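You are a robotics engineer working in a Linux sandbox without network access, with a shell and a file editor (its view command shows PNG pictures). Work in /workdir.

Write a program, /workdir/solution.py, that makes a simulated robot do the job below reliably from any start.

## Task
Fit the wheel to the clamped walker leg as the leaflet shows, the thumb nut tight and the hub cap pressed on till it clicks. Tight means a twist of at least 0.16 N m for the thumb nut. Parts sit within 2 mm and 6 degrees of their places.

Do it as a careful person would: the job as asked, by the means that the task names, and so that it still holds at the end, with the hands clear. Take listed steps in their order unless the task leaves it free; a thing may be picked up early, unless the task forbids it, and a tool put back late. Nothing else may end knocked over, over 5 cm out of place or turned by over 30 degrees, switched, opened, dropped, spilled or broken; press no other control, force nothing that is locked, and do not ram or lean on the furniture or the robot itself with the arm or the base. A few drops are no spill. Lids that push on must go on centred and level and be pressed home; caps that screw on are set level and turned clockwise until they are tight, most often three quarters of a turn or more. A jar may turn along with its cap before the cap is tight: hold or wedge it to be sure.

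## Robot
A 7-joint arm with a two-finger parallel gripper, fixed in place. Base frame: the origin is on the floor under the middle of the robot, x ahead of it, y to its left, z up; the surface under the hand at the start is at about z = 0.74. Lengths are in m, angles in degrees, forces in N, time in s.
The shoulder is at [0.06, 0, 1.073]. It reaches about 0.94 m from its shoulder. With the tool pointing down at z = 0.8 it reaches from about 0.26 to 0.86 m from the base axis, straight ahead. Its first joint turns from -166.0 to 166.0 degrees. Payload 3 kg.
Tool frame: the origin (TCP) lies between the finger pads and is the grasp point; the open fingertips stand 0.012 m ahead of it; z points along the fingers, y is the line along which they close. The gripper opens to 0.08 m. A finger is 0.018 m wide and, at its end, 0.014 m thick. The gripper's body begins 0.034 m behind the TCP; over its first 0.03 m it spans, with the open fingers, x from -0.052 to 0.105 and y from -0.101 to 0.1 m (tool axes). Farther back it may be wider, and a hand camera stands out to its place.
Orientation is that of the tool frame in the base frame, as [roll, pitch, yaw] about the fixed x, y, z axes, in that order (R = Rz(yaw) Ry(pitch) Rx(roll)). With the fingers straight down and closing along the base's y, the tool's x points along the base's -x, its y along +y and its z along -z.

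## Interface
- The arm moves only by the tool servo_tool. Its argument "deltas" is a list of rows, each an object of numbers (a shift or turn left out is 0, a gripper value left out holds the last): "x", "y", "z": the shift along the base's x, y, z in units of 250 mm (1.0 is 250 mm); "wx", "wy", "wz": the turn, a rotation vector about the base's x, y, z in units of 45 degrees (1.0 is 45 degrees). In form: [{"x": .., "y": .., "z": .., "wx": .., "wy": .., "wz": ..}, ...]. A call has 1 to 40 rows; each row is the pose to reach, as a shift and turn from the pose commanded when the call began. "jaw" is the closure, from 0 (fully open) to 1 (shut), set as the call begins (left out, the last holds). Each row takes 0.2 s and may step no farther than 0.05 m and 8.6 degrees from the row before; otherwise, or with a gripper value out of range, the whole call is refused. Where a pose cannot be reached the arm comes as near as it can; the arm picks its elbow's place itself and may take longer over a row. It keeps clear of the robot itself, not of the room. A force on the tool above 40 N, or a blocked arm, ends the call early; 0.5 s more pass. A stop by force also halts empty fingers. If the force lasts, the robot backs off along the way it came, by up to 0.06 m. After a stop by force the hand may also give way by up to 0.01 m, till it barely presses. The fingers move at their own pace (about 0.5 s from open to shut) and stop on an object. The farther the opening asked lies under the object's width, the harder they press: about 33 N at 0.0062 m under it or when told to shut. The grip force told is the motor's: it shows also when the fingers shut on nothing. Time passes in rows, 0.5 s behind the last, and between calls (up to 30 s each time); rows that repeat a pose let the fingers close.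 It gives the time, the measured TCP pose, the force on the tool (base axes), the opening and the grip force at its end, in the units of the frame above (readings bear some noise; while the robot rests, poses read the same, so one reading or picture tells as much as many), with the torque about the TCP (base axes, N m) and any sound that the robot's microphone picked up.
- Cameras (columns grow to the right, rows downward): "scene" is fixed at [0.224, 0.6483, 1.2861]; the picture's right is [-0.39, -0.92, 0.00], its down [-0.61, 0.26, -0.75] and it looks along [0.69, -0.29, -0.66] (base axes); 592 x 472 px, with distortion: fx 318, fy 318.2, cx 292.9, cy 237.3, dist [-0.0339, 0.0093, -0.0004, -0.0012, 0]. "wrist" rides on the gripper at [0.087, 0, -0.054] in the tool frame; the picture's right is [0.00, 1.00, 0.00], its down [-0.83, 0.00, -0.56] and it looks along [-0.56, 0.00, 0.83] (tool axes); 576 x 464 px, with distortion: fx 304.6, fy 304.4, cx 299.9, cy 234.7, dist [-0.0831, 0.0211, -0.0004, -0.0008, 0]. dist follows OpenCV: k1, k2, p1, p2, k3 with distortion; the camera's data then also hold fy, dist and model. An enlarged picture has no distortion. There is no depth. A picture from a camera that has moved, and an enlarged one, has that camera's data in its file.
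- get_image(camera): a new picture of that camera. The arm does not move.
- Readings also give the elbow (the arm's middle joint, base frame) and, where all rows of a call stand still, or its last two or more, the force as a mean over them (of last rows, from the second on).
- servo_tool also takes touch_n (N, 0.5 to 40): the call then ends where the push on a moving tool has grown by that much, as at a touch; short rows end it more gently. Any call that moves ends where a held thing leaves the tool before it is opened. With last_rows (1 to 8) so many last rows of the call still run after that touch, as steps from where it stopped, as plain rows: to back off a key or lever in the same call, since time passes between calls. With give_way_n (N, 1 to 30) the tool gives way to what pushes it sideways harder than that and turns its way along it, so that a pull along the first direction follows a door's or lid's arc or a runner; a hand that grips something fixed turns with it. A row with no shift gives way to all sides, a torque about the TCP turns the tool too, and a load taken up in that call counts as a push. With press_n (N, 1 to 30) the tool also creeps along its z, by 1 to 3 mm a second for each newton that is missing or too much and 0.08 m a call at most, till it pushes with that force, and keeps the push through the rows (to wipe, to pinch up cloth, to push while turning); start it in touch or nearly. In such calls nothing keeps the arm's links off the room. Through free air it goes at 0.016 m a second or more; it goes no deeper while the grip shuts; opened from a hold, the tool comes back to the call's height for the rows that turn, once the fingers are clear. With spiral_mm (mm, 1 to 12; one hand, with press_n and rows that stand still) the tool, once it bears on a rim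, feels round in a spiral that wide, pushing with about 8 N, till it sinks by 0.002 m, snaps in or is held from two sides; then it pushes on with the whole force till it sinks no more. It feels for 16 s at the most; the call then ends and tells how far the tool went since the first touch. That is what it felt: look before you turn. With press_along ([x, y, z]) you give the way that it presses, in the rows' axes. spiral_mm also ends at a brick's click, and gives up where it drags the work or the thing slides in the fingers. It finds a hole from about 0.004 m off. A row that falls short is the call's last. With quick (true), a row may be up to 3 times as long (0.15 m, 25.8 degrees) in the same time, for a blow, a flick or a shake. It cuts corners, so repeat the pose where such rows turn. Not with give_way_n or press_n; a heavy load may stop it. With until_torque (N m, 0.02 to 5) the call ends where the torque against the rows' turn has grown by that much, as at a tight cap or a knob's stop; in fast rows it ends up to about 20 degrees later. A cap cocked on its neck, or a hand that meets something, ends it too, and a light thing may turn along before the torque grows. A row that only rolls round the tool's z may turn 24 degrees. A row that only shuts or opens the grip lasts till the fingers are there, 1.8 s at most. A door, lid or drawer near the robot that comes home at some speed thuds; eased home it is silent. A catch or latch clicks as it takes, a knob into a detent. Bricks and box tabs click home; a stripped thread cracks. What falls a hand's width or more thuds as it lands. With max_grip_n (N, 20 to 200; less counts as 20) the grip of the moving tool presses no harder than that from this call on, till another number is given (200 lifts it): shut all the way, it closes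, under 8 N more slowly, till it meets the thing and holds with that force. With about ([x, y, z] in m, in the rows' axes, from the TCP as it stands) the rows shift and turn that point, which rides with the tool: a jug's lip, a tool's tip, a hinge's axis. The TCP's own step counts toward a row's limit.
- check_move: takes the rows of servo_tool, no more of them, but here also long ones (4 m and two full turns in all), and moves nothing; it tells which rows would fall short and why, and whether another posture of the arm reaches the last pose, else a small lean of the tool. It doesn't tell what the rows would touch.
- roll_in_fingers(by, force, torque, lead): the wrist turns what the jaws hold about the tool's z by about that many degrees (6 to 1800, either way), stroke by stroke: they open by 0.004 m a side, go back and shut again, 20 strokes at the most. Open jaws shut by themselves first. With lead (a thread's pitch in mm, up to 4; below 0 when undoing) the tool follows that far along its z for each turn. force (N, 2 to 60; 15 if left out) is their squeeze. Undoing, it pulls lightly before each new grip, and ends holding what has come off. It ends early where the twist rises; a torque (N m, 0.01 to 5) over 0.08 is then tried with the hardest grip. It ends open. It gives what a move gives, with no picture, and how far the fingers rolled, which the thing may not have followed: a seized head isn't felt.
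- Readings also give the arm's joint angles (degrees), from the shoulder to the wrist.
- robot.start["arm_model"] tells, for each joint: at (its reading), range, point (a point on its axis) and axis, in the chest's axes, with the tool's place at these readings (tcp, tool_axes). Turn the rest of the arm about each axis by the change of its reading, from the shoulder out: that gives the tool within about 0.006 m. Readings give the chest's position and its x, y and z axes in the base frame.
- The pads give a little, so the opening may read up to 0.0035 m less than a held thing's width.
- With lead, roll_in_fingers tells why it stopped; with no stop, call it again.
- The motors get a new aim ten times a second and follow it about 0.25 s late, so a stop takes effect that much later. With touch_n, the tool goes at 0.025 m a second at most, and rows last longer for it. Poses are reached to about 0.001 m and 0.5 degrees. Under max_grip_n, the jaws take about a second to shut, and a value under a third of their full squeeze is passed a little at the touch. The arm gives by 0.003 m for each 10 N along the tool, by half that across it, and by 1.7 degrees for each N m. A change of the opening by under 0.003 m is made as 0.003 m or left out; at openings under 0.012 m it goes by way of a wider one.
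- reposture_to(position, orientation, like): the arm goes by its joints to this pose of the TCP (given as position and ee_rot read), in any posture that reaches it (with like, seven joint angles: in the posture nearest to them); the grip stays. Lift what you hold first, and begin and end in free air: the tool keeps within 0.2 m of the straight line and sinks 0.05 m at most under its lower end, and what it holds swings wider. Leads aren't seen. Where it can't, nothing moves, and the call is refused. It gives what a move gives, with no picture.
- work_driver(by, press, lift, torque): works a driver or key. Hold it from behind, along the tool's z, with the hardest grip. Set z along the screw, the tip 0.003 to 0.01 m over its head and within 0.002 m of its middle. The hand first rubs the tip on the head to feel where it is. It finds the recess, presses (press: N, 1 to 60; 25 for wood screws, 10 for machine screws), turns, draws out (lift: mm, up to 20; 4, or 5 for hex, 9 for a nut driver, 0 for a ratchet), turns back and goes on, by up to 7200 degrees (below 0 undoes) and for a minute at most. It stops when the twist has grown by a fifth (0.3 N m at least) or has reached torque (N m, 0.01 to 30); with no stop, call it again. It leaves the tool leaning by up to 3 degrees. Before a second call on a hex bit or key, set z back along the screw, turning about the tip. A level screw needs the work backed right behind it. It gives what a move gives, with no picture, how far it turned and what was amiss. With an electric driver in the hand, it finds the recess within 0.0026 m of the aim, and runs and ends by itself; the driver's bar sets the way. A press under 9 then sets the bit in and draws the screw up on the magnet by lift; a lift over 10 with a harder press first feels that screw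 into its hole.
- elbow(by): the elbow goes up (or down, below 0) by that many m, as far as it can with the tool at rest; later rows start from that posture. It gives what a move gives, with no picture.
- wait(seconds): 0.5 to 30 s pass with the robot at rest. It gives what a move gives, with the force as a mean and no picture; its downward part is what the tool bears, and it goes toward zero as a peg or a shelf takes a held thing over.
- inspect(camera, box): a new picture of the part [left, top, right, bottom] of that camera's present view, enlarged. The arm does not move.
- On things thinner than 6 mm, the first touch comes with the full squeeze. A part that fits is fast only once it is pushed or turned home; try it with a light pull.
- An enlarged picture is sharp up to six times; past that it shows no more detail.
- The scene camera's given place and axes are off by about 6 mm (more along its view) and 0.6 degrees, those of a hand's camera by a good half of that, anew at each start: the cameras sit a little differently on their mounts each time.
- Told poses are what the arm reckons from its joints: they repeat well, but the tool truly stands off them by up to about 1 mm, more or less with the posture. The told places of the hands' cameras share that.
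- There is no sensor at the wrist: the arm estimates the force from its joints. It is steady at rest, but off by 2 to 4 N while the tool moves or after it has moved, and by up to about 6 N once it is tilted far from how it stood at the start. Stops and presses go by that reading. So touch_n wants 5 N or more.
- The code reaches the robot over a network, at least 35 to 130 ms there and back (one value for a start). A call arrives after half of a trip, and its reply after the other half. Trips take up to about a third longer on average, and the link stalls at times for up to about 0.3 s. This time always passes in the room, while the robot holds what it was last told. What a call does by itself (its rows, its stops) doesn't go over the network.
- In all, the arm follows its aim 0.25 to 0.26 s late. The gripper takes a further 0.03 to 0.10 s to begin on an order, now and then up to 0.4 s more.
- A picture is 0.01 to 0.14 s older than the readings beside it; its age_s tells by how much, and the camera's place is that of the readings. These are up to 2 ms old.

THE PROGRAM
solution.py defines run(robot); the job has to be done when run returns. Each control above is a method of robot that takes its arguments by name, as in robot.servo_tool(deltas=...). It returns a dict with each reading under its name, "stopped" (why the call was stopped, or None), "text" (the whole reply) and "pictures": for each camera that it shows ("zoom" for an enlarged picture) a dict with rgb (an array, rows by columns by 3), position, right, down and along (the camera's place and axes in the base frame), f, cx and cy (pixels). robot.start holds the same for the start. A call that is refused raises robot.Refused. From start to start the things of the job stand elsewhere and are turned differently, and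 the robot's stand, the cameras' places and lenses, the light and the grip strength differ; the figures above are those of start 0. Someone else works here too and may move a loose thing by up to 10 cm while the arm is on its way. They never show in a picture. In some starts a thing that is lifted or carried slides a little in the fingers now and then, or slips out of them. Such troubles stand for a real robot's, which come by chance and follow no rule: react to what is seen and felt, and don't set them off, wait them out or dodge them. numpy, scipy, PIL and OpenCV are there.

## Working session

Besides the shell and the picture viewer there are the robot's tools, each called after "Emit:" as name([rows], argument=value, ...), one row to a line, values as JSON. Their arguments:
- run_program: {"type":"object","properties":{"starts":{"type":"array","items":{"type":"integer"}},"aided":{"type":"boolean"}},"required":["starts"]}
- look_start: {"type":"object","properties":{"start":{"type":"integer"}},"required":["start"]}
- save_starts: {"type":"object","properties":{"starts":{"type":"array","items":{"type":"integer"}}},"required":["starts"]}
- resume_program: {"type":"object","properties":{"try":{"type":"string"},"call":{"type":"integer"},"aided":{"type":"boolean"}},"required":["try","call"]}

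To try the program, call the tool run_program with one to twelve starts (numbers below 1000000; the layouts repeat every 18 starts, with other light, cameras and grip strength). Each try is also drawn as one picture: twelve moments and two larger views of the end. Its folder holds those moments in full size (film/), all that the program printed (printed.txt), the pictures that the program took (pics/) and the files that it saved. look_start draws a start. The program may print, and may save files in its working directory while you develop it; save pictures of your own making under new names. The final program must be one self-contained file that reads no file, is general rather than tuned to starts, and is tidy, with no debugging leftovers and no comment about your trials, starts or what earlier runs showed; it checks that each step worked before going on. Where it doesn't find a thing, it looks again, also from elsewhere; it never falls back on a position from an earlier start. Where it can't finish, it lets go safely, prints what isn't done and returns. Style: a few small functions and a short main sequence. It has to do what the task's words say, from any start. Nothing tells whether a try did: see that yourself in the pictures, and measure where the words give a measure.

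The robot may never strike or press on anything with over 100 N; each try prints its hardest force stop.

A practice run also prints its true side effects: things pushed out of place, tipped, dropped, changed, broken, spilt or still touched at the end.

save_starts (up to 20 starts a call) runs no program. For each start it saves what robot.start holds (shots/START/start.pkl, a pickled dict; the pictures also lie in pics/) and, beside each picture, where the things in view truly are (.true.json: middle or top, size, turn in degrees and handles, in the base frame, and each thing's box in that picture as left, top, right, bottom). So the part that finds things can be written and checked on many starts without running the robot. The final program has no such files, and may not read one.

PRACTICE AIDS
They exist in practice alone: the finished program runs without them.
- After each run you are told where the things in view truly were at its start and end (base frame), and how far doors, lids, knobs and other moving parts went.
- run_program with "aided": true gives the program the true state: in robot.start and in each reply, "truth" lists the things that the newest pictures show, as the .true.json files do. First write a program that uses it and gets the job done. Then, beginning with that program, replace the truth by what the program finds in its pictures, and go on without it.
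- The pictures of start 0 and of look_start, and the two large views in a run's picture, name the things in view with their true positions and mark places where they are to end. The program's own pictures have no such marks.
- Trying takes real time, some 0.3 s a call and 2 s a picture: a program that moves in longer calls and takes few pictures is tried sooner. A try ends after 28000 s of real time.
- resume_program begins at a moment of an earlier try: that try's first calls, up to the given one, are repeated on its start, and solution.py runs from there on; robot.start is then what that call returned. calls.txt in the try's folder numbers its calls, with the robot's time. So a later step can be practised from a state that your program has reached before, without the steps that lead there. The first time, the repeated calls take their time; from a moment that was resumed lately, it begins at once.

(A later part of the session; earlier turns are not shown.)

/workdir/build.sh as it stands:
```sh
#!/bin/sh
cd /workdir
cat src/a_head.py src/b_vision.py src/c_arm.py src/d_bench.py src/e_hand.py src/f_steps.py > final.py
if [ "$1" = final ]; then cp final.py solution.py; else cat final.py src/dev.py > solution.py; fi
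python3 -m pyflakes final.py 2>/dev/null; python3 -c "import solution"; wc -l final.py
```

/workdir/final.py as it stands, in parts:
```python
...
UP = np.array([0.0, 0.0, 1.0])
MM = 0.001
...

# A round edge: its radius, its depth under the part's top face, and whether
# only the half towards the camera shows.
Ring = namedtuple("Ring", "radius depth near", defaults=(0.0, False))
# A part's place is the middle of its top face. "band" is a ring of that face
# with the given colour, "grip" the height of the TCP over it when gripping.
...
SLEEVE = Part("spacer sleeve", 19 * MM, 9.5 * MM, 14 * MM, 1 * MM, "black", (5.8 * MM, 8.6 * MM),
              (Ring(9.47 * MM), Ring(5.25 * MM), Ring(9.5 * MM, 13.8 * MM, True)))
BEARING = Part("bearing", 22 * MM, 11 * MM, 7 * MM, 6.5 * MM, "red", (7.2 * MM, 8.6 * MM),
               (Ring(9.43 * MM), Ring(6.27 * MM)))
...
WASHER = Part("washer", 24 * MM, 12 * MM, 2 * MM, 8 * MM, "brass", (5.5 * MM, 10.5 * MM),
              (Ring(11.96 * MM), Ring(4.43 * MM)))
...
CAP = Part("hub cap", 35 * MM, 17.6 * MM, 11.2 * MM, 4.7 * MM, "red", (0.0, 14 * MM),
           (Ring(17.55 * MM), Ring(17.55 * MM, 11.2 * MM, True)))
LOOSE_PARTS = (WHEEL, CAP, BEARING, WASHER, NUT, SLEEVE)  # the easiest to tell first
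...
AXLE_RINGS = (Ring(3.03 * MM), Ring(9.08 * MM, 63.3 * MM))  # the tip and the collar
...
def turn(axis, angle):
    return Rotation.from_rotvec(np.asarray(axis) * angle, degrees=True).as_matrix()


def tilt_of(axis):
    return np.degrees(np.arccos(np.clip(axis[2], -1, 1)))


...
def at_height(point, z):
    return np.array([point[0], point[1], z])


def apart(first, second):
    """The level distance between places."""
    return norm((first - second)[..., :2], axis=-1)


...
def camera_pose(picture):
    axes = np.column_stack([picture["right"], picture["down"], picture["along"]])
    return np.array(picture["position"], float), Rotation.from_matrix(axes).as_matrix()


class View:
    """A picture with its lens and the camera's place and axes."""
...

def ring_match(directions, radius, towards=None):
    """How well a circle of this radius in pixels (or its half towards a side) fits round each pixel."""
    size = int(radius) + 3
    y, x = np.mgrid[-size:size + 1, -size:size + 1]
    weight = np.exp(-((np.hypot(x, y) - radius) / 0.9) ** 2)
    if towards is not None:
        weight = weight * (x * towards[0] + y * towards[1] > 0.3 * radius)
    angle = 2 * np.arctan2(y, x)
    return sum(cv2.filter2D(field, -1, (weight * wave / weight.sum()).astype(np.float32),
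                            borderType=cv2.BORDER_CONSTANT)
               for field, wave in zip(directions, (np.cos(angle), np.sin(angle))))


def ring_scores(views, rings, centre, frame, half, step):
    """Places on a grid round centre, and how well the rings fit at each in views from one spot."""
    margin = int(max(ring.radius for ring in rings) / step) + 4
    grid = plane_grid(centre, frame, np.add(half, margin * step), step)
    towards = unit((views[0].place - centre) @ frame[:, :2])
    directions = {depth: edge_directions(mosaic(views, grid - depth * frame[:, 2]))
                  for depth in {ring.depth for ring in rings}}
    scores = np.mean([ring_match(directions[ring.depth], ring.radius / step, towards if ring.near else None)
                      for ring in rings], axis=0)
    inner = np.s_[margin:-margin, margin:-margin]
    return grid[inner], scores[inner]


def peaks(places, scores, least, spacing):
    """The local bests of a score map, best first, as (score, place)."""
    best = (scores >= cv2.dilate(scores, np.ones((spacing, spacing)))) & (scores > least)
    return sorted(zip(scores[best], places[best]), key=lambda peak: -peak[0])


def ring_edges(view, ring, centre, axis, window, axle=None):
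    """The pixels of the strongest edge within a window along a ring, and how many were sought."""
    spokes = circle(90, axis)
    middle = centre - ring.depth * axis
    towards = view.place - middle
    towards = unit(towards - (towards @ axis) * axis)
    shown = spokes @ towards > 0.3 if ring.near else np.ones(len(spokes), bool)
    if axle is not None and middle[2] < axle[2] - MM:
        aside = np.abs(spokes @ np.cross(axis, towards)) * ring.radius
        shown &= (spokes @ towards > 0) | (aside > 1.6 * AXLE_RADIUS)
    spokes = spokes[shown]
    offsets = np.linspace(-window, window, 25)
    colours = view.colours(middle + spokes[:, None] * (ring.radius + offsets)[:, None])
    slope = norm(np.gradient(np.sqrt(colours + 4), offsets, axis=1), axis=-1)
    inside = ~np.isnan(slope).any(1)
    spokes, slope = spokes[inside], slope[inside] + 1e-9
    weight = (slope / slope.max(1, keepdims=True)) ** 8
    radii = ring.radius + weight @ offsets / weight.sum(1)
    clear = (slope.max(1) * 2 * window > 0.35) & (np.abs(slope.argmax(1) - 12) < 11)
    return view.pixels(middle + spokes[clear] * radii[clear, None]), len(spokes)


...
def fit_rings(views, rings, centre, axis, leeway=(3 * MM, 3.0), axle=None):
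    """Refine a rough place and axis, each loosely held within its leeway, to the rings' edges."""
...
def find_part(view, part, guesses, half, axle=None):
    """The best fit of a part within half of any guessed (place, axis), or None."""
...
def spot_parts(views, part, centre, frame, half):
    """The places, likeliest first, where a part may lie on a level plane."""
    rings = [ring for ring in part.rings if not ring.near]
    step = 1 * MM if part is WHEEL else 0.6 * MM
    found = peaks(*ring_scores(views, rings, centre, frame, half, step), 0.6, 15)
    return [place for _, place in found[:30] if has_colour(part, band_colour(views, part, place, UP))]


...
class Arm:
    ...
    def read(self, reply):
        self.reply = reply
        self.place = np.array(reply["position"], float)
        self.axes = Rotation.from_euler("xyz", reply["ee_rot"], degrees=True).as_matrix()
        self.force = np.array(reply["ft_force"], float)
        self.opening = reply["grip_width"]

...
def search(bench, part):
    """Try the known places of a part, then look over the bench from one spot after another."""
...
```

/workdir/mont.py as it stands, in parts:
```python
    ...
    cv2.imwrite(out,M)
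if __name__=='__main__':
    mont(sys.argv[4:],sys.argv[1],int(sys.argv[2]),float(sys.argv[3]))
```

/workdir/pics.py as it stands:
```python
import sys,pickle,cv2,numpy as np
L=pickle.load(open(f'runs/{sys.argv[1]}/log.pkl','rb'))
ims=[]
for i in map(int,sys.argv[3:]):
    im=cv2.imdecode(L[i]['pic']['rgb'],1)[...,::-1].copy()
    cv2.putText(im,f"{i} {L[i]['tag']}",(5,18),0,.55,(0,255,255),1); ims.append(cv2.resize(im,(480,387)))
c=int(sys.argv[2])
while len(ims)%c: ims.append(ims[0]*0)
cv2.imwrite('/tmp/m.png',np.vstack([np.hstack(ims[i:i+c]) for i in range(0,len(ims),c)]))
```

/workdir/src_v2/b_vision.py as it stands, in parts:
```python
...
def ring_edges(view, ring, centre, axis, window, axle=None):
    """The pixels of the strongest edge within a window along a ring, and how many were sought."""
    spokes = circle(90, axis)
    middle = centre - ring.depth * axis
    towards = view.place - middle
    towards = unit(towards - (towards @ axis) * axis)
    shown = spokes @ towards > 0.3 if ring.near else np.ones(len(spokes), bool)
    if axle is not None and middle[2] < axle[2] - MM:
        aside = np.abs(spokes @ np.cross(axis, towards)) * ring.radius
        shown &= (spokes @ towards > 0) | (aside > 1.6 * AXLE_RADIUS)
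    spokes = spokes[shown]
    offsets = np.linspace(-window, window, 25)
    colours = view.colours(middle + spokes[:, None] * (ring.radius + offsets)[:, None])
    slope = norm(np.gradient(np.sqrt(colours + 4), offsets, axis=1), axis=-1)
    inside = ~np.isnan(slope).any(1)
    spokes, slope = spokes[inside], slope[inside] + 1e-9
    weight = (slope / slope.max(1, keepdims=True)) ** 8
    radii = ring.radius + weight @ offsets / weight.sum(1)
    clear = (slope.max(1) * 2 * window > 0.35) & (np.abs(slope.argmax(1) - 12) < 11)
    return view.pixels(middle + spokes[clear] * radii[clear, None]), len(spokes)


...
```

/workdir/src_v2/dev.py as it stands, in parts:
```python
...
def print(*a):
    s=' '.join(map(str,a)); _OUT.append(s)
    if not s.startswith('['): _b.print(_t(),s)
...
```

```bash
cd /workdir; cut -c1-220 runs/029_start3019/trace.txt | sed -n 1,200p
```

```text
[   4.8] find_board  -> None [0.6642 0.055  0.749 ] yaw -45.0
[   7.0] survey  0 0 0 -> None wheel [[0.837, 0.189]]; hub cap [[0.641, 0.068]]; bearing [[0.479, -0.026], [0.531, -0.077], [0.637, 0.066]]; washer [[0.532, 0.026], [0.853, 0.191]]; thumb nut [[0.672, 0.106], [0.727, 0.0
[  48.8] calibrate_camera  -> None [ 0.0926 -0.0018 -0.061 ] [0.6642 0.055  0.7502]
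[  61.5] find_axle  -> None [0.7456 0.0175 0.8651]
[  64.6] survey  -> None wheel [[0.844, 0.199]]; hub cap [[0.642, 0.072]]; bearing [[0.478, -0.025], [0.532, -0.077], [0.637, 0.069]]; washer [[0.531, 0.028], [0.86, 0.2]]; thumb nut [[0.674, 0.111], [0.73, 0.104]]; spac
[  64.6] plan_grasp  spacer sleeve [0.7316 0.1038 0.7642] -> G([0.7316 0.1038 0.7652] yaw -65 lean 0) 
[  88.0] look_closely  spacer sleeve [0.7316 0.1038 0.7642] -> S([0.7309 0.1018 0.7638] tilt 0.5 q0.66) 
[  98.6]    seen S([0.7458 0.0165 0.9138] tilt 0.2 q0.55) pic 22
[  98.6] measure_hold  spacer sleeve H([ 0.2 -0.   0.8] ax [0.1 0. ] lean 0) -> H([ 0.2 -0.   0.8] ax [0.1 0. ] lean 0) 
[ 108.2] thread_on  0.8361 -> True [0.7464 0.0173 0.8359] [ 0.8 -0.5  0.2]
[ 112.5]    seen S([0.7464 0.0174 0.8145] tilt 0.4 q0.70) pic 23
[ 112.5] height_on_axle  spacer sleeve -> -0.0005 axle [0.7456 0.0174 0.8651]
[ 112.5] plan_grasp  bearing [ 0.4784 -0.0247  0.7642] -> G([ 0.4784 -0.0247  0.7707] yaw -45 lean 0) 
[ 119.6] look_closely  bearing [ 0.4784 -0.0247  0.7642] -> S([ 0.4775 -0.0254  0.7641] tilt 0.4 q1.00) 
[ 131.0]    seen S([0.7451 0.0174 0.9081] tilt 1.5 q0.99) pic 25
[ 131.0] measure_hold  bearing H([-0.2 -0.   7. ] ax [ 0. -0.] lean 0) -> H([-0.2  0.   6.6] ax [ 0. -0.] lean 0) 
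[ 140.1] thread_on  0.8361 -> True [0.7458 0.0174 0.8366] [ 0.1 -1.5  0.1]
[ 144.7]    seen S([0.7459 0.0174 0.8224] tilt 0.6 q1.00) pic 26
[ 144.7] height_on_axle  lower bearing -> -0.0001 axle [0.7456 0.0174 0.8651]
[ 144.7] plan_grasp  hub cap [0.6421 0.072  0.7614] -> G([0.6421 0.072  0.7661] yaw -85 lean 0) 
[ 151.7] look_closely  hub cap [0.6421 0.072  0.7614] -> S([0.6418 0.0701 0.7606] tilt 0.3 q0.94) 
[ 162.7]    NOT SEEN hub cap measure_hold:hub cap pic 28
[ 162.7] measure_hold  hub cap H([ 0.6 -0.   5.2] ax [-0.1 -0. ] lean 0) -> H([ 0.6 -0.   5.2] ax [-0.1 -0. ] lean 0) 
[ 172.3] set_aside  hub cap H([ 0.6 -0.   5.2] ax [-0.1 -0. ] lean 0) -> None [0.6076 0.0692 0.7614]
[ 172.3] plan_grasp  thumb nut [0.6739 0.1115 0.7632] -> G([0.6739 0.1115 0.7652] yaw -45 lean 0) 
[ 179.1] look_closely  thumb nut [0.6739 0.1115 0.7632] -> S([0.6737 0.1096 0.7631] tilt 0.6 q0.84) 
[ 189.2]    seen S([0.6564 0.1326 0.913 ] tilt 0.4 q0.64) pic 30
[ 189.2] measure_hold  thumb nut H([-0.  -0.   2.1] ax [-0. -0.] lean 0) -> H([-0.   0.   2.7] ax [-0. -0.] lean 0) 
[ 198.8] set_aside  thumb nut H([-0.  -0.   2.1] ax [-0. -0.] lean 0) -> None [0.6571 0.1328 0.7632]
[ 198.8] plan_grasp  wheel [0.8445 0.1986 0.7842] -> G([0.8445 0.1986 0.7857] yaw -35 lean 16) 
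[ 205.3] look_closely  wheel [0.8445 0.1986 0.7842] -> S([0.8426 0.1959 0.7835] tilt 0.4 q0.57) 
[ 214.7]    ! heard: thud | stopped in row 5: the held thing left the tool [0.843  0.1952 0.9159] [ 0.1 -1.2 -0.1] 0.0
Another attempt is needed: the wheel is not in the fingers.
[ 217.9]    NOT SEEN wheel height_on_axle:wheel pic 32
[ 222.1]    NOT SEEN wheel height_on_axle:wheel pic 33
[ 222.1] height_on_axle  wheel -> None axle [0.7456 0.0174 0.8651]
[ 226.3] survey  -> None wheel [[0.842, 0.196]]; hub cap [[0.608, 0.07]]; bearing [[0.532, -0.077], [0.605, 0.068]]; washer [[0.531, 0.028], [0.859, 0.198]]; thumb nut [[0.657, 0.134], [0.532, 0.03]]
[ 226.3] plan_grasp  wheel [0.8424 0.1965 0.7842] -> G([0.8424 0.1965 0.7857] yaw -35 lean 16) 
[ 249.2] look_closely  wheel [0.8424 0.1965 0.7842] -> S([0.841  0.1941 0.7838] tilt 0.2 q0.54) 
[ 260.6]    seen S([0.7454 0.0164 0.9132] tilt 0.3 q0.37) pic 41
[ 260.6] measure_hold  wheel H([-0.  -0.   1.6] ax [-15.9   0. ] lean 16) -> H([-0.  -0.   1.7] ax [-15.9   0. ] lean 16) 
[ 271.6] thread_on  0.8536 -> True [0.7453 0.0174 0.8536] [-0.2 -0.4 -0.7]
[ 276.4]    seen S([0.7457 0.0168 0.8515] tilt 0.1 q0.55) pic 42
[ 276.4] height_on_axle  wheel -> 0.0005 axle [0.7455 0.0177 0.8651]
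[ 276.4] plan_grasp  bearing [ 0.5318 -0.0773  0.7642] -> G([ 0.5318 -0.0773  0.7707] yaw -55 lean 0) 
[ 285.1] look_closely  bearing [ 0.5318 -0.0773  0.7642] -> S([ 0.5302 -0.0782  0.7639] tilt 0.4 q1.00) 
[ 296.2]    seen S([0.7455 0.0171 0.9074] tilt 0.5 q0.99) pic 44
[ 296.2] measure_hold  bearing H([-0.3 -0.   6.5] ax [ 0.  -0.1] lean 0) -> H([-0.3 -0.   6.3] ax [ 0.  -0.1] lean 0) 
[ 301.7] thread_on  0.8659 -> True [0.7455 0.0181 0.8655] [-1.3 -1.2  0.8]
[ 306.1]    seen S([0.7461 0.0165 0.8556] tilt 8.7 q0.87) pic 45
[ 306.1] height_on_axle  upper bearing -> 0.0032 axle [0.7456 0.0175 0.8651]
[ 319.8] push_home  upper bearing 0.0032 -> True 
[ 321.8]    seen S([0.746  0.0169 0.8535] tilt 0.4 q0.99) pic 46
[ 321.8] height_on_axle  upper bearing -> 0.0005 axle [0.7456 0.0174 0.8651]
[ 321.8] plan_grasp  washer [0.5314 0.0283 0.7592] -> G([0.5314 0.0283 0.7672] yaw -45 lean 0) 
[ 327.8] look_closely  washer [0.5314 0.0283 0.7592] -> S([0.5305 0.028  0.7597] tilt 0.4 q0.63) 
[ 339.2]    ! heard: thud | stopped in row 8: the held thing left the tool [0.7455 0.0175 0.9149] [ 0.1 -1.4 -0.7] 0.0
Another attempt is needed: the washer is not in the fingers.
[ 341.3]    NOT SEEN washer height_on_axle:washer pic 48
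[ 344.1]    NOT SEEN washer height_on_axle:washer pic 49
[ 344.1] height_on_axle  washer -> None axle [0.7456 0.0174 0.8651]
[ 347.0] survey  -> None hub cap [[0.608, 0.07], [0.816, -0.034]]; washer [[0.902, 0.175]]; thumb nut [[0.658, 0.134]]
[ 347.0] plan_grasp  washer [0.9018 0.1747 0.7592] -> None 
[ 357.6] survey  0 0 0 wheel hub cap bearing washer thumb nut spacer sleeve -> None hub cap [[0.607, 0.07]]; washer [[0.9, 0.176]]; thumb nut [[0.657, 0.134]]
[ 357.6] plan_grasp  washer [0.9001 0.1755 0.7592] -> G([0.9001 0.1755 0.7672] yaw 5 lean 24) 
[ 372.8]    NOT SEEN washer look_closely:washer pic 62
[ 372.8] look_closely  washer [0.9001 0.1755 0.7592] -> None 
[ 377.3] survey  0.0800 0 40 washer -> None hub cap [[0.607, 0.07]]; washer [[0.899, 0.175]]; thumb nut [[0.657, 0.134]]
[ 377.3] plan_grasp  washer [0.8994 0.1748 0.7592] -> G([0.8994 0.1748 0.7672] yaw 5 lean 24) 
[ 386.5]    NOT SEEN washer look_closely:washer pic 69
[ 386.5] look_closely  washer [0.8994 0.1748 0.7592] -> None 
[ 391.7] survey  -0.0800 0 -40 washer -> None hub cap [[0.607, 0.07]]; thumb nut [[0.657, 0.134]]
[ 398.4] survey  0.2500 0 0 washer -> None hub cap [[0.607, 0.07]]; washer [[0.904, 0.179], [0.658, 0.131]]; thumb nut [[0.657, 0.134]]
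[ 398.4] plan_grasp  washer [0.9042 0.1788 0.7592] -> None 
[ 398.4] plan_grasp  washer [0.6581 0.1313 0.7592] -> G([0.6581 0.1313 0.7672] yaw -45 lean 0) 
[ 407.6]    NOT SEEN washer look_closely:washer pic 82
[ 407.6] look_closely  washer [0.6581 0.1313 0.7592] -> None 
[ 411.5] survey  0 0.1500 0 washer -> None hub cap [[0.607, 0.07]]; thumb nut [[0.657, 0.134]]
[ 417.8] survey  0 -0.1000 0 washer -> None hub cap [[0.607, 0.07]]; washer [[0.902, 0.175]]; thumb nut [[0.657, 0.134]]
[ 417.8] plan_grasp  washer [0.9025 0.1748 0.7592] -> None 
[ 424.9] survey  -0.2500 0 0 washer -> None hub cap [[0.607, 0.07]]; washer [[0.661, 0.137]]; thumb nut [[0.657, 0.134]]
[ 424.9] plan_grasp  washer [0.6609 0.1375 0.7592] -> G([0.6609 0.1375 0.7672] yaw -45 lean 0) 
[ 435.2]    NOT SEEN washer look_closely:washer pic 101
[ 435.2] look_closely  washer [0.6609 0.1375 0.7592] -> None 
Stopped: the washer is not to be found where the hand can take it. Not fitted: washer, thumb nut, hub cap.
```

```bash
cd /workdir; python3 pics.py 029_start3019 3 47 62 69 45 46 51; cat runs/028_start3019/pics/226_zoom.json; echo; ls runs | grep -c .; ls runs/*/log.pkl | wc -l
```

```text
{"position": [0.6844, 0.0786, 0.967], "right": [0.7096, 0.7046, -0.0013], "down": [0.5837, -0.5868, 0.5612], "along": [0.3947, -0.3989, -0.8277], "f": 1310.8, "cx": 286.9, "cy": -225.8, "age_s": 0.027}
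102
72
```

View /tmp/m.png

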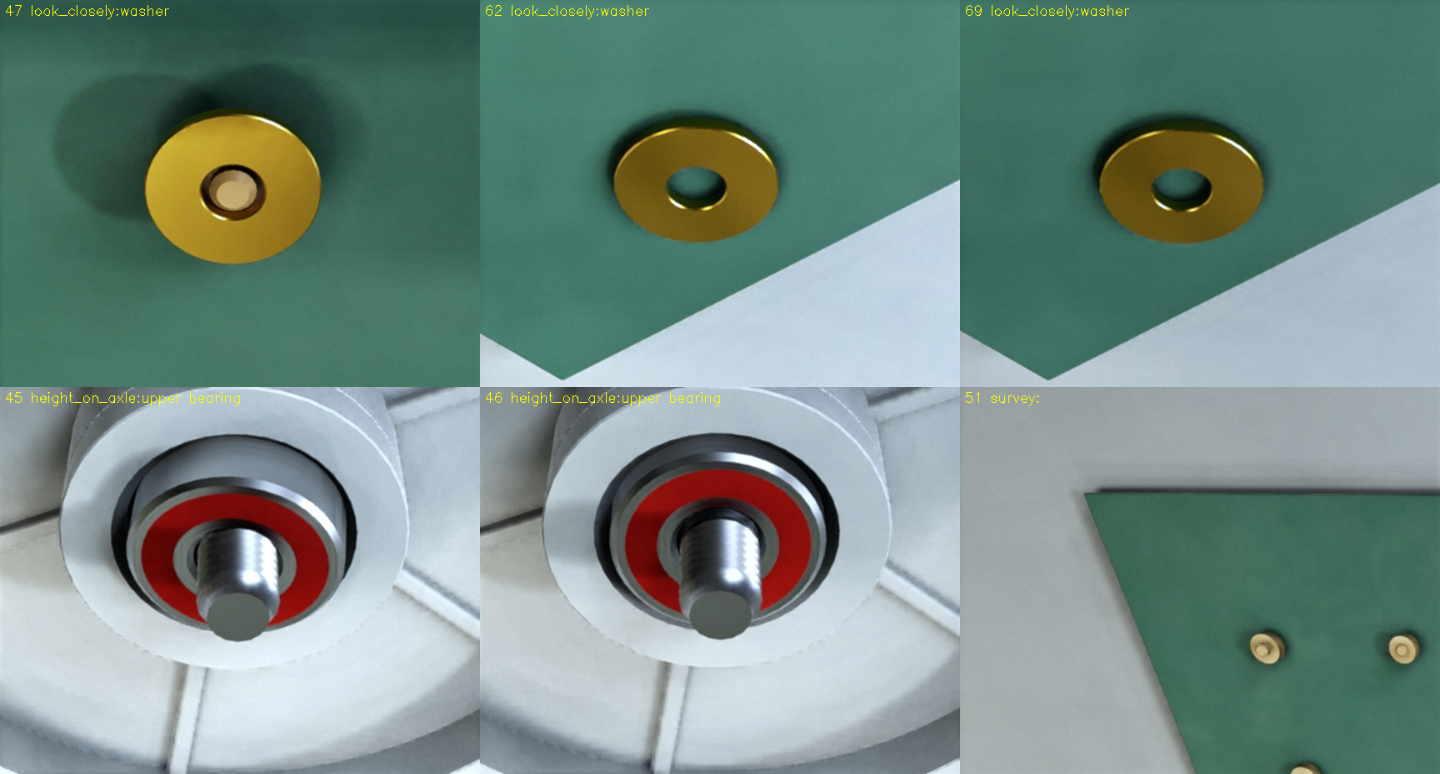

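```bash
cd /workdir; cat > wash1.py <<'E'
import pickle,cv2,json,glob,numpy as np
from final import *
np.set_printoptions(precision=4,suppress=True,linewidth=200)
L=pickle.load(open('runs/029_start3019/log.pkl','rb'))
def mk(e):
    p=dict(e['pic']); p['rgb']=cv2.imdecode(p['rgb'],1); return View(p,e['place'],e['axes'])
e=L[44]
# mount correction from told -> calibrated
tp,ta=camera_pose(e['pic'])
dR=ta.T@e['axes']; dp=(e['place']-tp)@ta
off=(e['place']-e['p'])@e['R']; tilt=e['R'].T@e['axes']
def load(n):
    p=json.load(open(f'runs/028_start3019/pics/{n:03d}_zoom.json')); p['rgb']=cv2.imread(f'runs/028_start3019/pics/{n:03d}_zoom.png')[...,::-1]
    tp,ta=camera_pose(p); v=View(p,tp+ta@dp,ta@dR)
    R=v.axes@tilt.T; P=v.place-R@off
    return v,P,R
for n in (226,268):
    v,P,R=load(n); c=P+R@[0,0,8*MM]
    print(n,P,np.degrees(R[:,2]))
    s=find_part(v,WASHER,[(c,turn(R[:,1],t)@UP) for t in (0,-8,8,-16,16)],8*MM)
    print(None if s is None else ((s.centre-P)@R*1000,np.degrees(s.axis@R),s.quality))
for n in (213,279,281,308,336):
    v,P,R=load(n); ax=np.array([0.7456,0.0174,0.8651])
    s=find_part(v,BEARING,[(ax-0.011*UP,UP),(ax-0.005*UP,UP)],4*MM,ax); print(n,s.centre,tilt_of(s.axis),s.quality,P)
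    f=peaks(*ring_scores([v],AXLE_RINGS[:1],ax,np.eye(3),2.5*MM,0.2*MM),0.4,9); print('   tip',f[:2])
for i in (62,69):
    e=L[i]; v=mk(e); name,g,half,a,r=e['calls'][0]
    for c,axis in g:
        for sc,pl in peaks(*ring_scores([v],WASHER.rings,c,np.eye(3),half,0.27*MM),0.15,9)[:3]:
            f=fit_rings([v],WASHER.rings,pl,axis); print(i,round(sc,2),pl,f.centre,tilt_of(f.axis),f.quality)
E
python3 wash1.py
```

```text
226 [0.7459 0.0175 0.914 ] [ -0.0737   0.1033 -57.2956]
(array([-3.5283, -0.3537, 10.7859]), array([ -0.0569,  -3.4783, -57.1901]), np.float64(0.5277777777777778))
268 [0.784  0.1602 0.9136] [  0.1595  -0.0364 -57.2955]
(array([-1.8434, -0.5053,  9.6593]), array([ -1.2272,  -4.3436, -57.1177]), np.float64(0.5555555555555556))
213 [0.7453 0.0177 0.855 ] 8.254734319887092 0.8230088495575221 [0.7463 0.0178 0.9146]
   tip [(np.float32(0.5675016), array([0.7454, 0.0178, 0.8651]))]
279 [0.7454 0.018  0.8552] 7.79727938482532 0.8947368421052632 [0.7455 0.017  0.9149]
   tip [(np.float32(0.54239434), array([0.7456, 0.018 , 0.8651]))]
281 [0.745  0.0177 0.855 ] 6.865613909046322 0.9736842105263158 [0.7453 0.0172 0.9148]
   tip [(np.float32(0.6203329), array([0.745 , 0.0174, 0.8651]))]
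308 [0.7453 0.0176 0.8551] 7.761788435539113 0.9210526315789473 [0.7454 0.0166 0.9148]
   tip [(np.float32(0.52393264), array([0.7454, 0.0176, 0.8651]))]
336 [0.7448 0.0174 0.8563] 7.929561738981854 0.9203539823008849 [0.7454 0.0169 0.9152]
   tip [(np.float32(0.54954493), array([0.7456, 0.0166, 0.8651]))]
62 0.76 [0.8982 0.1723 0.7592] [0.9046 0.1728 0.7528] 2.7503160062831067 0.38333333333333336
62 0.23 [0.8922 0.1672 0.7592] [0.8918 0.1671 0.7596] 1.9804253404313426 0.3055555555555556
62 0.23 [0.8944 0.165  0.7592] [0.893  0.1649 0.7605] 1.5686483761250734 0.3055555555555556
69 0.74 [0.898  0.1721 0.7592] [0.9047 0.1727 0.7527] 2.6905129368608662 0.3888888888888889
69 0.23 [0.8921 0.1667 0.7592] [0.8925 0.1667 0.7588] 2.5249345856078556 0.31666666666666665
69 0.23 [0.8918 0.177  0.7592] [0.8912 0.177  0.7597] 2.2308796527612484 0.3055555555555556
```

```bash
cd /workdir; grep -h "washer" runs/*/trace.txt 2>/dev/null | grep -E "measure_hold +washer|NOT SEEN washer (measure|look)" | cut -c1-150 | head -100
```

```text
[ 268.1] measure_hold  washer H([-0.4 -0.   7.5] ax [-0.1 -0.1] lean 0) -> H([-1.   0.2  7.8] ax [ 0.4 -1.5] lean 0) 
[ 316.7] measure_hold  washer H([-0.4  0.   7.7] ax [-0.  -0.3] lean 0) -> H([-0.9 -0.2  7. ] ax [0.3 2.3] lean 0) 
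[ 260.6] measure_hold  washer H([ 0.4 -0.   7.8] ax [ 0.  -0.1] lean 0) -> H([-0.4 -0.4  7.7] ax [ 0.1 -2. ] lean 0) 
[ 276.3] measure_hold  washer H([-0.5  0.   8.6] ax [ 0.1 -0.3] lean 0) -> H([-1.8 -0.   8.6] ax [0.6 1.6] lean 0) 
[ 262.4] measure_hold  washer H([ 0.3 -0.   7.4] ax [ 0.  -0.1] lean 0) -> H([-0.2 -0.   7.4] ax [ 0.  -0.1] lean 0) 
[ 223.3] measure_hold  washer H([-0.3 -0.   8.1] ax [ 0.1 -0.1] lean 0) -> H([-1.8 -0.   8.9] ax [1.1 1.3] lean 0) 
[ 218.6] measure_hold  washer H([-0.3 -0.   7.7] ax [-0.1  0.1] lean 0) -> H([-0.6 -0.   7.8] ax [-0.1  0.1] lean 0) 
[ 341.5] measure_hold  washer H([-0.1 -0.   7.4] ax [ 0.2 -0.3] lean 0) -> H([-0.5  0.   7.6] ax [ 0.2 -0.3] lean 0) 
[ 232.4] measure_hold  washer H([ 0.  -0.   7.5] ax [ 0.1 -0.2] lean 0) -> H([-0.5 -0.   7.6] ax [ 0.1 -0.2] lean 0) 
[ 385.6] measure_hold  washer H([-0.3  0.   8.1] ax [0.1 0.3] lean 0) -> H([-1.6  0.   8.2] ax [ 0.7 -2.3] lean 0) 
[ 233.6] measure_hold  washer H([0.1 0.  8.1] ax [-0.1  0. ] lean 0) -> H([-0.6  0.   7.9] ax [0.2 3.1] lean 0) 
[ 242.7] measure_hold  washer H([0.2 0.  8.9] ax [-0.1  0. ] lean 0) -> H([-0.6  0.   9. ] ax [0.4 2.6] lean 0) 
[ 265.5] measure_hold  washer H([-0.4  0.   7.6] ax [ 0.2 -0.1] lean 0) -> H([-1.   0.   7.9] ax [ 0.2 -0.1] lean 0) 
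[ 301.4] measure_hold  washer H([ 0.2 -0.   8.1] ax [ 0.2 -0.2] lean 0) -> H([-0.2 -0.   8.1] ax [ 0.2 -0.2] lean 0) 
[ 245.6] measure_hold  washer H([0.1 0.  8. ] ax [-0.1  0. ] lean 0) -> H([0.  0.  8.3] ax [7.6 4.7] lean 0) 
[ 254.7] measure_hold  washer H([0.3 0.  7.9] ax [-0.2 -0. ] lean 0) -> H([ 0.3 -0.   7.3] ax [-0.2 -0. ] lean 0) 
[ 233.7] measure_hold  washer H([-0.7 -0.   8.2] ax [-0.1 -0.3] lean 0) -> H([-0.7  0.   7.7] ax [-0.1 -0.3] lean 0) 
[ 226.1] measure_hold  washer H([ 0.1 -0.   7.3] ax [-0.2  0. ] lean 0) -> H([0.1 0.  6.3] ax [-0.2  0. ] lean 0) 
[ 300.1] measure_hold  washer H([-0.3 -0.   7.4] ax [ 0.1 -0.2] lean 0) -> H([-0.3  0.   6.9] ax [ 0.1 -0.2] lean 0) 
[ 241.8] measure_hold  washer H([ 0.7 -0.   8.8] ax [ 0.1 -0.2] lean 0) -> H([ 0.7 -0.   8. ] ax [ 0.1 -0.2] lean 0) 
[ 236.4] measure_hold  washer H([ 0.3 -0.   7.6] ax [0.1 0. ] lean 0) -> H([-0.2 -0.   7.5] ax [0.1 0. ] lean 0) 
[ 215.8] measure_hold  washer H([-0.5  0.   8. ] ax [-0.1 -0.1] lean 0) -> H([-0.5 -0.   8. ] ax [-0.1 -0.1] lean 0) 
[ 237.2] measure_hold  washer H([0.1 0.  8. ] ax [-0.1 -0.1] lean 0) -> H([-0.3 -0.   7.6] ax [-0.1 -0.1] lean 0) 
[ 235.8] measure_hold  washer H([-0.  -0.   7.5] ax [-0. -0.] lean 0) -> H([-0.7 -0.   8. ] ax [-0. -0.] lean 0) 
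[ 195.4] measure_hold  washer H([ 0.4 -0.   7.5] ax [-0.1  0.3] lean 0) -> H([ 0.4 -0.   7.3] ax [-0.1  0.3] lean 0) 
[ 239.1] measure_hold  washer H([0.3 0.  8. ] ax [-0.  -0.2] lean 0) -> H([0.3 0.  7.9] ax [-0.  -0.2] lean 0) 
[ 224.2] measure_hold  washer H([ 0.1 -0.   8.4] ax [ 0.2 -0.1] lean 0) -> H([ 0.1 -0.   8.3] ax [ 0.2 -0.1] lean 0) 
[ 319.1] measure_hold  washer H([-0.4  0.   7.7] ax [0.1 0. ] lean 0) -> H([-0.4  0.   7.8] ax [0.1 0. ] lean 0) 
[ 270.2] measure_hold  washer H([0.2 0.  7.6] ax [0.2 0.1] lean 0) -> H([0.2 0.  6.6] ax [0.2 0.1] lean 0) 
[ 254.9] measure_hold  washer H([-0.6  0.   8.2] ax [-0.2  0.3] lean 0) -> H([-1.  -0.   8.2] ax [-0.2  0.3] lean 0) 
[ 234.1] measure_hold  washer H([ 0.3 -0.   8.3] ax [-0.1 -0. ] lean 0) -> H([ 0.3 -0.   8. ] ax [-0.1 -0. ] lean 0) 
[ 228.1] measure_hold  washer H([-0.4  0.   8.1] ax [0.1 0.3] lean 0) -> H([-0.4 -0.   7.9] ax [0.1 8.6] lean 0) 
[ 238.9] measure_hold  washer H([ 0.1 -0.   8.5] ax [-0.2 -0.2] lean 0) -> H([-0.1 -0.   8.5] ax [-0.2 -0.2] lean 0) 
[ 279.4] measure_hold  washer H([-0.2 -0.   8.4] ax [ 0. -0.] lean 0) -> H([-0.3  0.   7.6] ax [ 0. -0.] lean 0) 
[ 241.0] measure_hold  washer H([ 0.3 -0.   8.1] ax [ 0. -0.] lean 0) -> H([0.3 0.  7.9] ax [ 0. -0.] lean 0) 
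[ 245.2] measure_hold  washer H([-0.3  0.   7.8] ax [-0.3  0.2] lean 0) -> H([-0.3 -0.   7.2] ax [-0.3  0.2] lean 0) 
[ 216.8] measure_hold  washer H([-0.2  0.   7.1] ax [-0.2  0. ] lean 0) -> H([-0.2 -0.   6.6] ax [-0.2  0. ] lean 0) 
[ 230.5] measure_hold  washer H([ 0.7 -0.   8.2] ax [-0.2  0.2] lean 0) -> H([ 0.4 -0.   8.2] ax [-0.2  0.2] lean 0) 
[ 249.5] measure_hold  washer H([-0.3  0.   8.7] ax [0.  0.2] lean 0) -> H([-0.4 -0.1  8. ] ax [0.  0.2] lean 0) 
[ 458.8] measure_hold  washer H([ 0.1 -0.  12.3] ax [-0.1 -0. ] lean 0) -> H([ 0.1  0.  10.6] ax [-0.1 -0. ] lean 0) 
[ 527.5] measure_hold  washer H([-0.2  0.  11.3] ax [-0.1 -0. ] lean 0) -> H([-0.2 -0.  11.1] ax [-0.1 -0. ] lean 0) 
[ 454.4] measure_hold  washer H([-0.3 -0.   7.2] ax [0.  0.1] lean 0) -> H([-0.5 -0.   6.6] ax [0.  0.1] lean 0) 
[ 478.9] measure_hold  washer H([-0.2  0.   7.9] ax [ 0.1 -0.2] lean 0) -> H([-0.3 -0.1  7.8] ax [ 0.1 -0.2] lean 0) 
[ 476.9] measure_hold  washer H([0.4 0.  9.7] ax [0.3 0.1] lean 0) -> H([ 0.4 -0.   8.3] ax [ 0.1 -4.6] lean 0) 
[ 372.8]    NOT SEEN washer look_closely:washer pic 62
[ 386.5]    NOT SEEN washer look_closely:washer pic 69
[ 407.6]    NOT SEEN washer look_closely:washer pic 82
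[ 435.2]    NOT SEEN washer look_closely:washer pic 101
```

```bash
cd /workdir; cat > wash2.py <<'E'
import pickle,cv2,json,glob,re,numpy as np
from final import *
D=[]
for f in sorted(glob.glob('runs/*/log.pkl')):
    try: L=pickle.load(open(f,'rb'))
    except Exception as ex: print(f,ex); continue
    tr=f.replace('log.pkl','trace.txt')
    try: T=open(tr).read()
    except: continue
    m=re.search(r'calibrate_camera.*\] \[(.*)\]',T)
    if not m: continue
    bz=float(m.group(1).split()[2])
    for i,e in enumerate(L):
        for c in e.get('calls',[]):
            if c[0]=='washer':
                D.append(dict(run=f.split('/')[1],i=i,tag=e['tag'],pic=e['pic'],place=e['place'],axes=e['axes'],p=e['p'],R=e['R'],guesses=c[1],half=c[2],a=c[3],res=c[4],bz=bz))
L=pickle.load(open('runs/029_start3019/log.pkl','rb')); e=L[44]
tp,ta=camera_pose(e['pic']); dR=ta.T@e['axes']; dp=(e['place']-tp)@ta
off=(e['place']-e['p'])@e['R']; tilt=e['R'].T@e['axes']
for n,tag in ((226,'measure_hold:washer'),(268,'measure_hold:washer'),(218,'look_closely:washer'),(294,'look_closely:washer'),(300,'look_closely:washer'),(323,'look_closely:washer'),(329,'look_closely:washer')):
    p=json.load(open(f'runs/028_start3019/pics/{n:03d}_zoom.json')); p['rgb']=cv2.imencode('.png',cv2.imread(f'runs/028_start3019/pics/{n:03d}_zoom.png')[...,::-1])[1]
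    tp,ta=camera_pose(p); pl,ax=tp+ta@dp,ta@dR; R=ax@tilt.T; P=pl-R@off
    if tag[0]=='m': g=[(P+R@[0,0,8*MM],turn(R[:,1],t)@UP) for t in (0,-8,8,-16,16)]; h=8*MM
    else: g=[(at_height(P,0.7592),UP)]; h=14*MM
    D.append(dict(run='028_start3019',i=n,tag=tag,pic=p,place=pl,axes=ax,p=P,R=R,guesses=g,half=h,a=(),res=None,bz=0.7502))
pickle.dump(D,open('washers.pkl','wb'))
import collections; print(collections.Counter((d['tag'],d['res'] is None) for d in D))
ims=[]
H=[d for d in D if d['tag'].startswith('measure')]
for d in H[::5][:10]+H[-2:]:
    im=cv2.imdecode(d['pic']['rgb'],1)[...,::-1].copy(); cv2.putText(im,f"{d['run']} {d['i']}",(5,18),0,.55,(0,255,255),1); ims.append(im[40:380,60:520])
while len(ims)%4: ims.append(ims[0]*0)
cv2.imwrite('/tmp/m.png',np.vstack([np.hstack(ims[i:i+4]) for i in range(0,len(ims),4)]))
E
python3 wash2.py
```

```text
Counter({('look_closely:washer', False): 53, ('measure_hold:washer', False): 44, ('height_on_axle:washer', False): 44, ('height_on_axle:washer', True): 14, ('look_closely:washer', True): 9, ('measure_hold:washer', True): 2})
```

View /tmp/m.png

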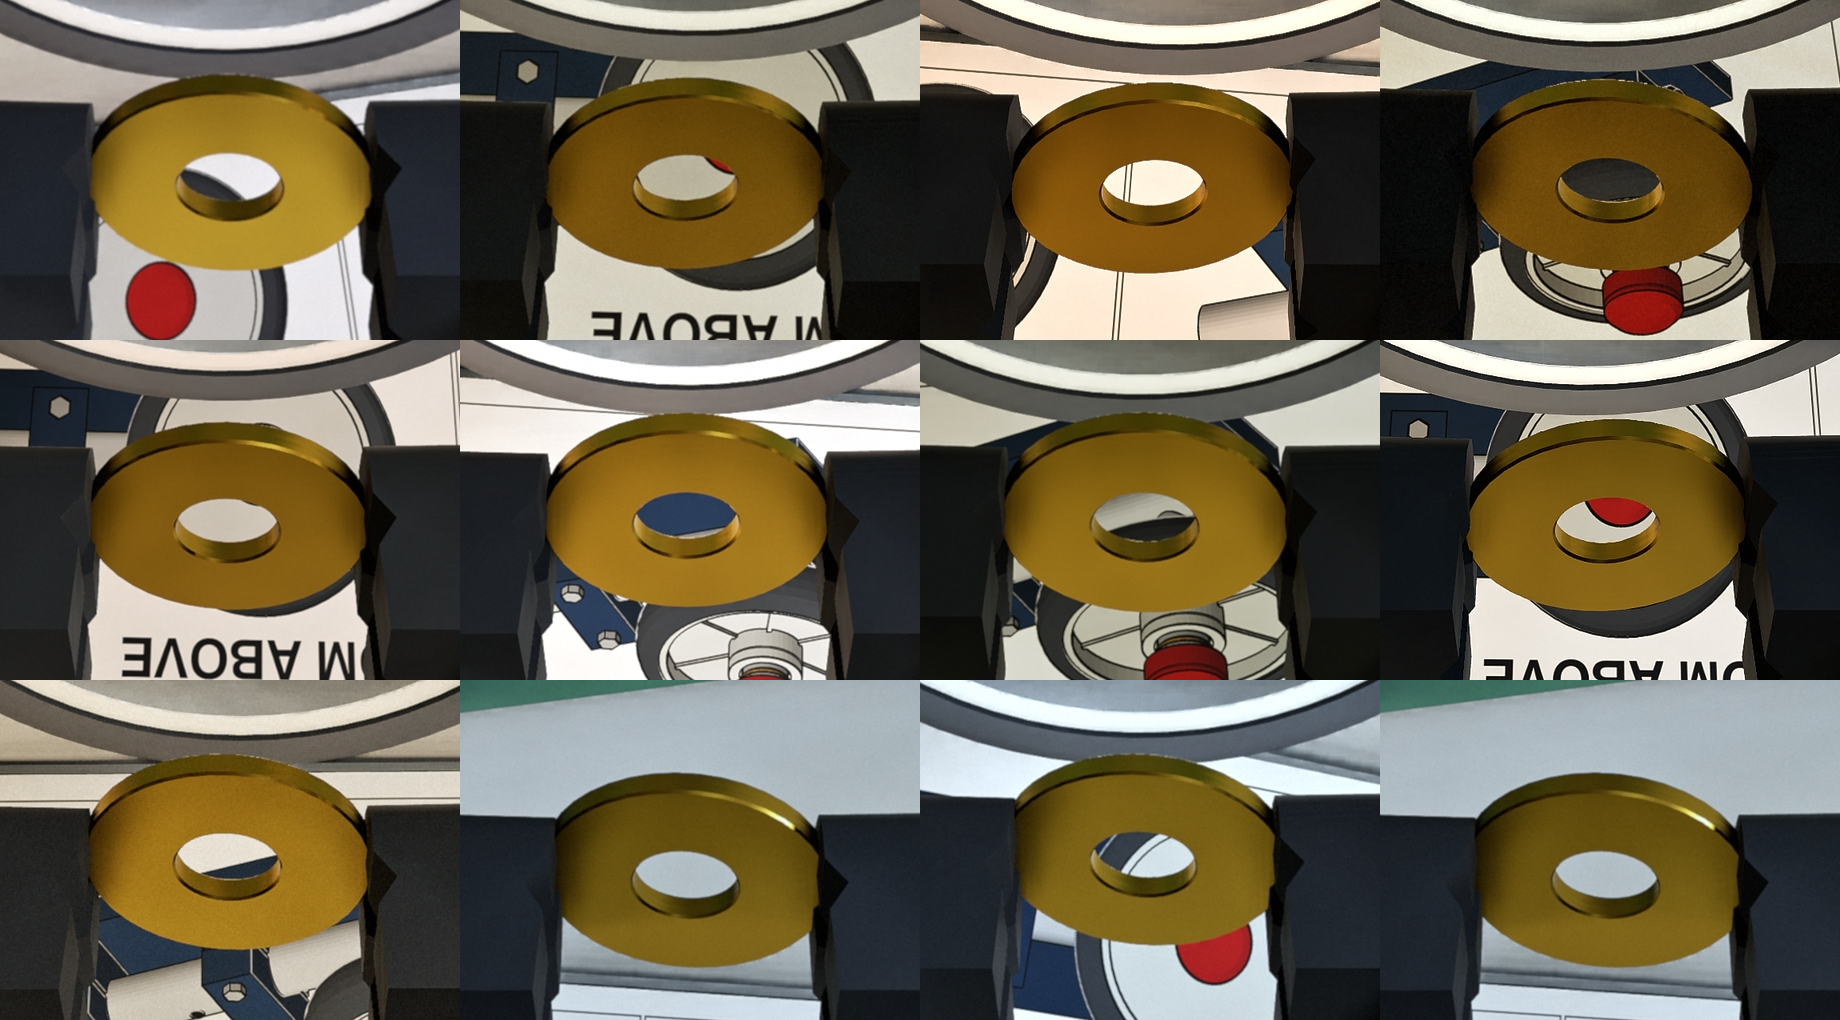

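```bash
cd /workdir; python3 - <<'E'
import re
p='src/a_head.py'; s=open(p).read()
s=s.replace('''# A round edge: its radius, its depth under the part's top face, and whether
# only the half towards the camera shows.
Ring = namedtuple("Ring", "radius depth near", defaults=(0.0, False))
''','''# A round edge: its radius, its depth under the part's top face, and the side of
# it that shows clearly, as seen from the camera.
WHOLE, NEAR, FAR = 0, 1, -1
Ring = namedtuple("Ring", "radius depth side", defaults=(0.0, WHOLE))
''')
s=s.replace('13.8 * MM, True)','13.8 * MM, NEAR)').replace('11.2 * MM, True)','11.2 * MM, NEAR)')
open(p,'w').write(s)
p='src/b_vision.py'; s=open(p).read()
s=s.replace('''def ring_match(directions, radius, towards=None):''','''def ring_match(directions, radius, towards):''')
s=s.replace('''    if towards is not None:
        weight''','''    if towards.any():
        weight''')
s=s.replace('towards if ring.near else None)','towards * ring.side)')
s=s.replace('''    shown = spokes @ towards > 0.3 if ring.near else np.ones(len(spokes), bool)''','''    shown = (spokes @ towards * ring.side > 0.3) | (ring.side == WHOLE)''')
s=s.replace('if not ring.near]','if ring.side == WHOLE]')
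open(p,'w').write(s)
E
./build.sh; grep -n "near\b" final.py | head -20
cat > wash3.py <<'E'
import pickle,cv2,numpy as np,sys
import final as F
from final import *
from multiprocessing import Pool
np.set_printoptions(precision=2,suppress=True,linewidth=200)
D=pickle.load(open('washers.pkl','rb'))
def mk(e):
    p=dict(e['pic']); p['rgb']=cv2.imdecode(p['rgb'],1); return View(p,e['place'],e['axes'])
def model(ro,do,ri,di,dob=None,dib=None):
    return (Ring(ro*MM,do*MM,FAR),Ring(ro*MM,dob*MM,NEAR),Ring(ri*MM,di*MM,NEAR),Ring(ri*MM,dib*MM,FAR))
def one(a):
    d,rings=a
    v=mk(d); part=WASHER._replace(rings=rings)
    s=find_part(v,part,d['guesses'],d['half'],*d['a'])
    if s is None: return None
    if d['tag'][0]=='m':
        c=(s.centre-d['guesses'][0][0])@d['R']*1000; ax=np.degrees((s.axis-d['guesses'][0][1])@d['R'])
        return np.r_[c,ax[:2],s.quality]
    if d['tag'][0]=='l':
        return np.r_[0,0,(s.centre[2]-d['bz'])*1000,np.degrees(s.axis[:2]),s.quality]
    axle=d['a'][0]; ray=s.centre-v.place
    return np.r_[apart(s.centre,axle)*1000,(v.place[2]+ray[2]*apart(axle,v.place)/norm(ray[:2])-axle[2])*1000+9.3,(s.centre[2]-axle[2])*1000+9.3,np.degrees(s.axis[:2]),s.quality]
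def report(rings,verbose=False):
    with Pool() as P: R=P.map(one,[(d,rings) for d in D])
    for t in 'mlh':
        rows=[(d,r) for d,r in zip(D,R) if d['tag'][0]==t]
        A=np.array([r for d,r in rows if r is not None])
        if t=='l': A=A[A[:,2]>6]
        print(' ',t,'none',sum(r is None for d,r in rows),'med',np.median(A,0),'sd',A.std(0),'minq',A[:,5].min().round(2))
        if verbose:
            for d,r in rows:
                if r is None or t=='m' or (t=='l' and r[2]<6) or (r is not None and d['res'] is None): print('     ',d['run'],d['i'],d['res'] is not None,r)
    return R
if __name__=='__main__':
    print('old'); report(WASHER.rings)
    for m in (model(11.9,0.1,4.3,0.1,1.9,1.9),model(12,0.25,4.2,0.25,1.75,1.75)):
        print([tuple(np.round(np.array(r[:2])*1000,2)) for r in m]); report(m)
E
nproc; time python3 wash3.py
```

```text
1065 final.py
661:    def free_spot(self, part, near):
664:        room = cKDTree(self.obstacles(near, STEPS[:3])[:, :2]).query(spots[:, :2])[0] - part.radius
666:        cost = apart(spots, near) + 10 * np.maximum(0.04 - room, 0)
2
old
  m none 0 med [-0.84 -0.07  0.18  0.5  -0.84  0.63] sd [0.59 0.2  0.66 1.17 2.37 0.08] minq 0.46
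  l none 4 med [0.   0.   9.54 0.37 0.32 0.66] sd [0.   0.   0.28 0.27 0.41 0.04] minq 0.55
  h none 14 med [ 0.41 -0.15  0.03  0.33 -0.79  0.62] sd [0.95 0.38 1.6  1.32 2.12 0.07] minq 0.47
[(np.float64(11.9), np.float64(0.1)), (np.float64(11.9), np.float64(1.9)), (np.float64(4.3), np.float64(0.1)), (np.float64(4.3), np.float64(1.9))]multiprocessing.pool.RemoteTraceback: 
"""
Traceback (most recent call last):
  File "/workdir/wash3.py", line 14, in one
    s=find_part(v,part,d['guesses'],d['half'],*d['a'])
  File "/workdir/final.py", line 325, in find_part
    fits = [fit_rings([view], part.rings, place, axis, axle=axle) for _, place, axis in rough[:3]]
            ~~~~~~~~~^^^^^^^^^^^^^^^^^^^^^^^^^^^^^^^^^^^^^^^^^^^^
  File "/workdir/final.py", line 310, in fit_rings
    edges = [ring_edges(view, ring, *pose(x), width * scale, axle)
             ~~~~~~~~~~^^^^^^^^^^^^^^^^^^^^^^^^^^^^^^^^^^^^^^^^^^^
  File "/workdir/final.py", line 280, in ring_edges
    colours = view.colours(middle + spokes[:, None] * (ring.radius + offsets)[:, None])
  File "/workdir/final.py", line 186, in colours
    steps = norm(np.diff(pixels[len(pixels) // 2], axis=0), axis=-1)
                         ~~~~~~^^^^^^^^^^^^^^^^^^
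IndexError: index 0 is out of bounds for axis 0 with size 0
"""

The above exception was the direct cause of the following exception:

Traceback (most recent call last):
  File "/workdir/wash3.py", line 37, in <module>
    print([tuple(np.round(np.array(r[:2])*1000,2)) for r in m]); report(m)
                                                                 ~~~~~~^^^
  File "/workdir/wash3.py", line 24, in report
    with Pool() as P: R=P.map(one,[(d,rings) for d in D])
                        ~~~~~^^^^^^^^^^^^^^^^^^^^^^^^^^^^
IndexError: index 0 is out of bounds for axis 0 with size 0

real	1m15.330s
user	2m17.629s
sys	0m0.733s
```

```bash
cd /workdir; python3 - <<'E'
p='src/b_vision.py'; s=open(p).read()
s=s.replace('''    spokes = spokes[shown]
    offsets''','''    offsets''')
s=s.replace('''    inside = ~np.isnan(slope).any(1)
    spokes, slope = spokes[inside], slope[inside] + 1e-9
''','''    shown &= ~np.isnan(slope).any(1)
    spokes, slope = spokes[shown], slope[shown] + 1e-9
''')
open(p,'w').write(s)
E
./build.sh; sed -i 's/^from multiprocessing import Pool/from multiprocessing import Pool\ncv2.setNumThreads(1)/' wash3.py; export OMP_NUM_THREADS=1 OPENBLAS_NUM_THREADS=1; time python3 wash3.py
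```

```text
1064 final.py
old
  m none 0 med [-0.84 -0.07  0.18  0.5  -0.84  0.63] sd [0.59 0.2  0.66 1.17 2.37 0.08] minq 0.46
  l none 4 med [0.   0.   9.54 0.37 0.32 0.66] sd [0.   0.   0.28 0.27 0.41 0.04] minq 0.55
  h none 14 med [ 0.41 -0.15  0.03  0.33 -0.79  0.62] sd [0.95 0.38 1.6  1.32 2.12 0.07] minq 0.47
[(np.float64(11.9), np.float64(0.1)), (np.float64(11.9), np.float64(1.9)), (np.float64(4.3), np.float64(0.1)), (np.float64(4.3), np.float64(1.9))]
  m none 1 med [ 0.12 -0.04 -0.6   0.43 -0.95  0.54] sd [0.9  0.2  0.77 1.94 1.81 0.11] minq 0.42
  l none 3 med [ 0.    0.    9.98 -0.42 -0.17  0.62] sd [0.   0.   0.36 0.29 0.26 0.04] minq 0.56
  h none 12 med [ 1.1  -0.11  1.21  0.14 -0.2   0.68] sd [0.95 2.03 1.64 1.68 1.93 0.1 ] minq 0.41
[(np.float64(12.0), np.float64(0.25)), (np.float64(12.0), np.float64(1.75)), (np.float64(4.2), np.float64(0.25)), (np.float64(4.2), np.float64(1.75))]
  m none 1 med [ 0.1  -0.06 -0.55  0.63 -1.02  0.71] sd [0.47 0.21 0.55 0.51 1.91 0.08] minq 0.5
  l none 3 med [ 0.    0.    9.28 -0.89  0.02  0.6 ] sd [0.   0.   0.48 0.57 0.41 0.05] minq 0.46
  h none 14 med [ 0.7  -0.19  0.67 -0.24 -0.12  0.68] sd [0.96 0.39 1.63 1.6  1.52 0.09] minq 0.53
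real	4m44.352s
user	8m59.387s
sys	0m0.969s
```

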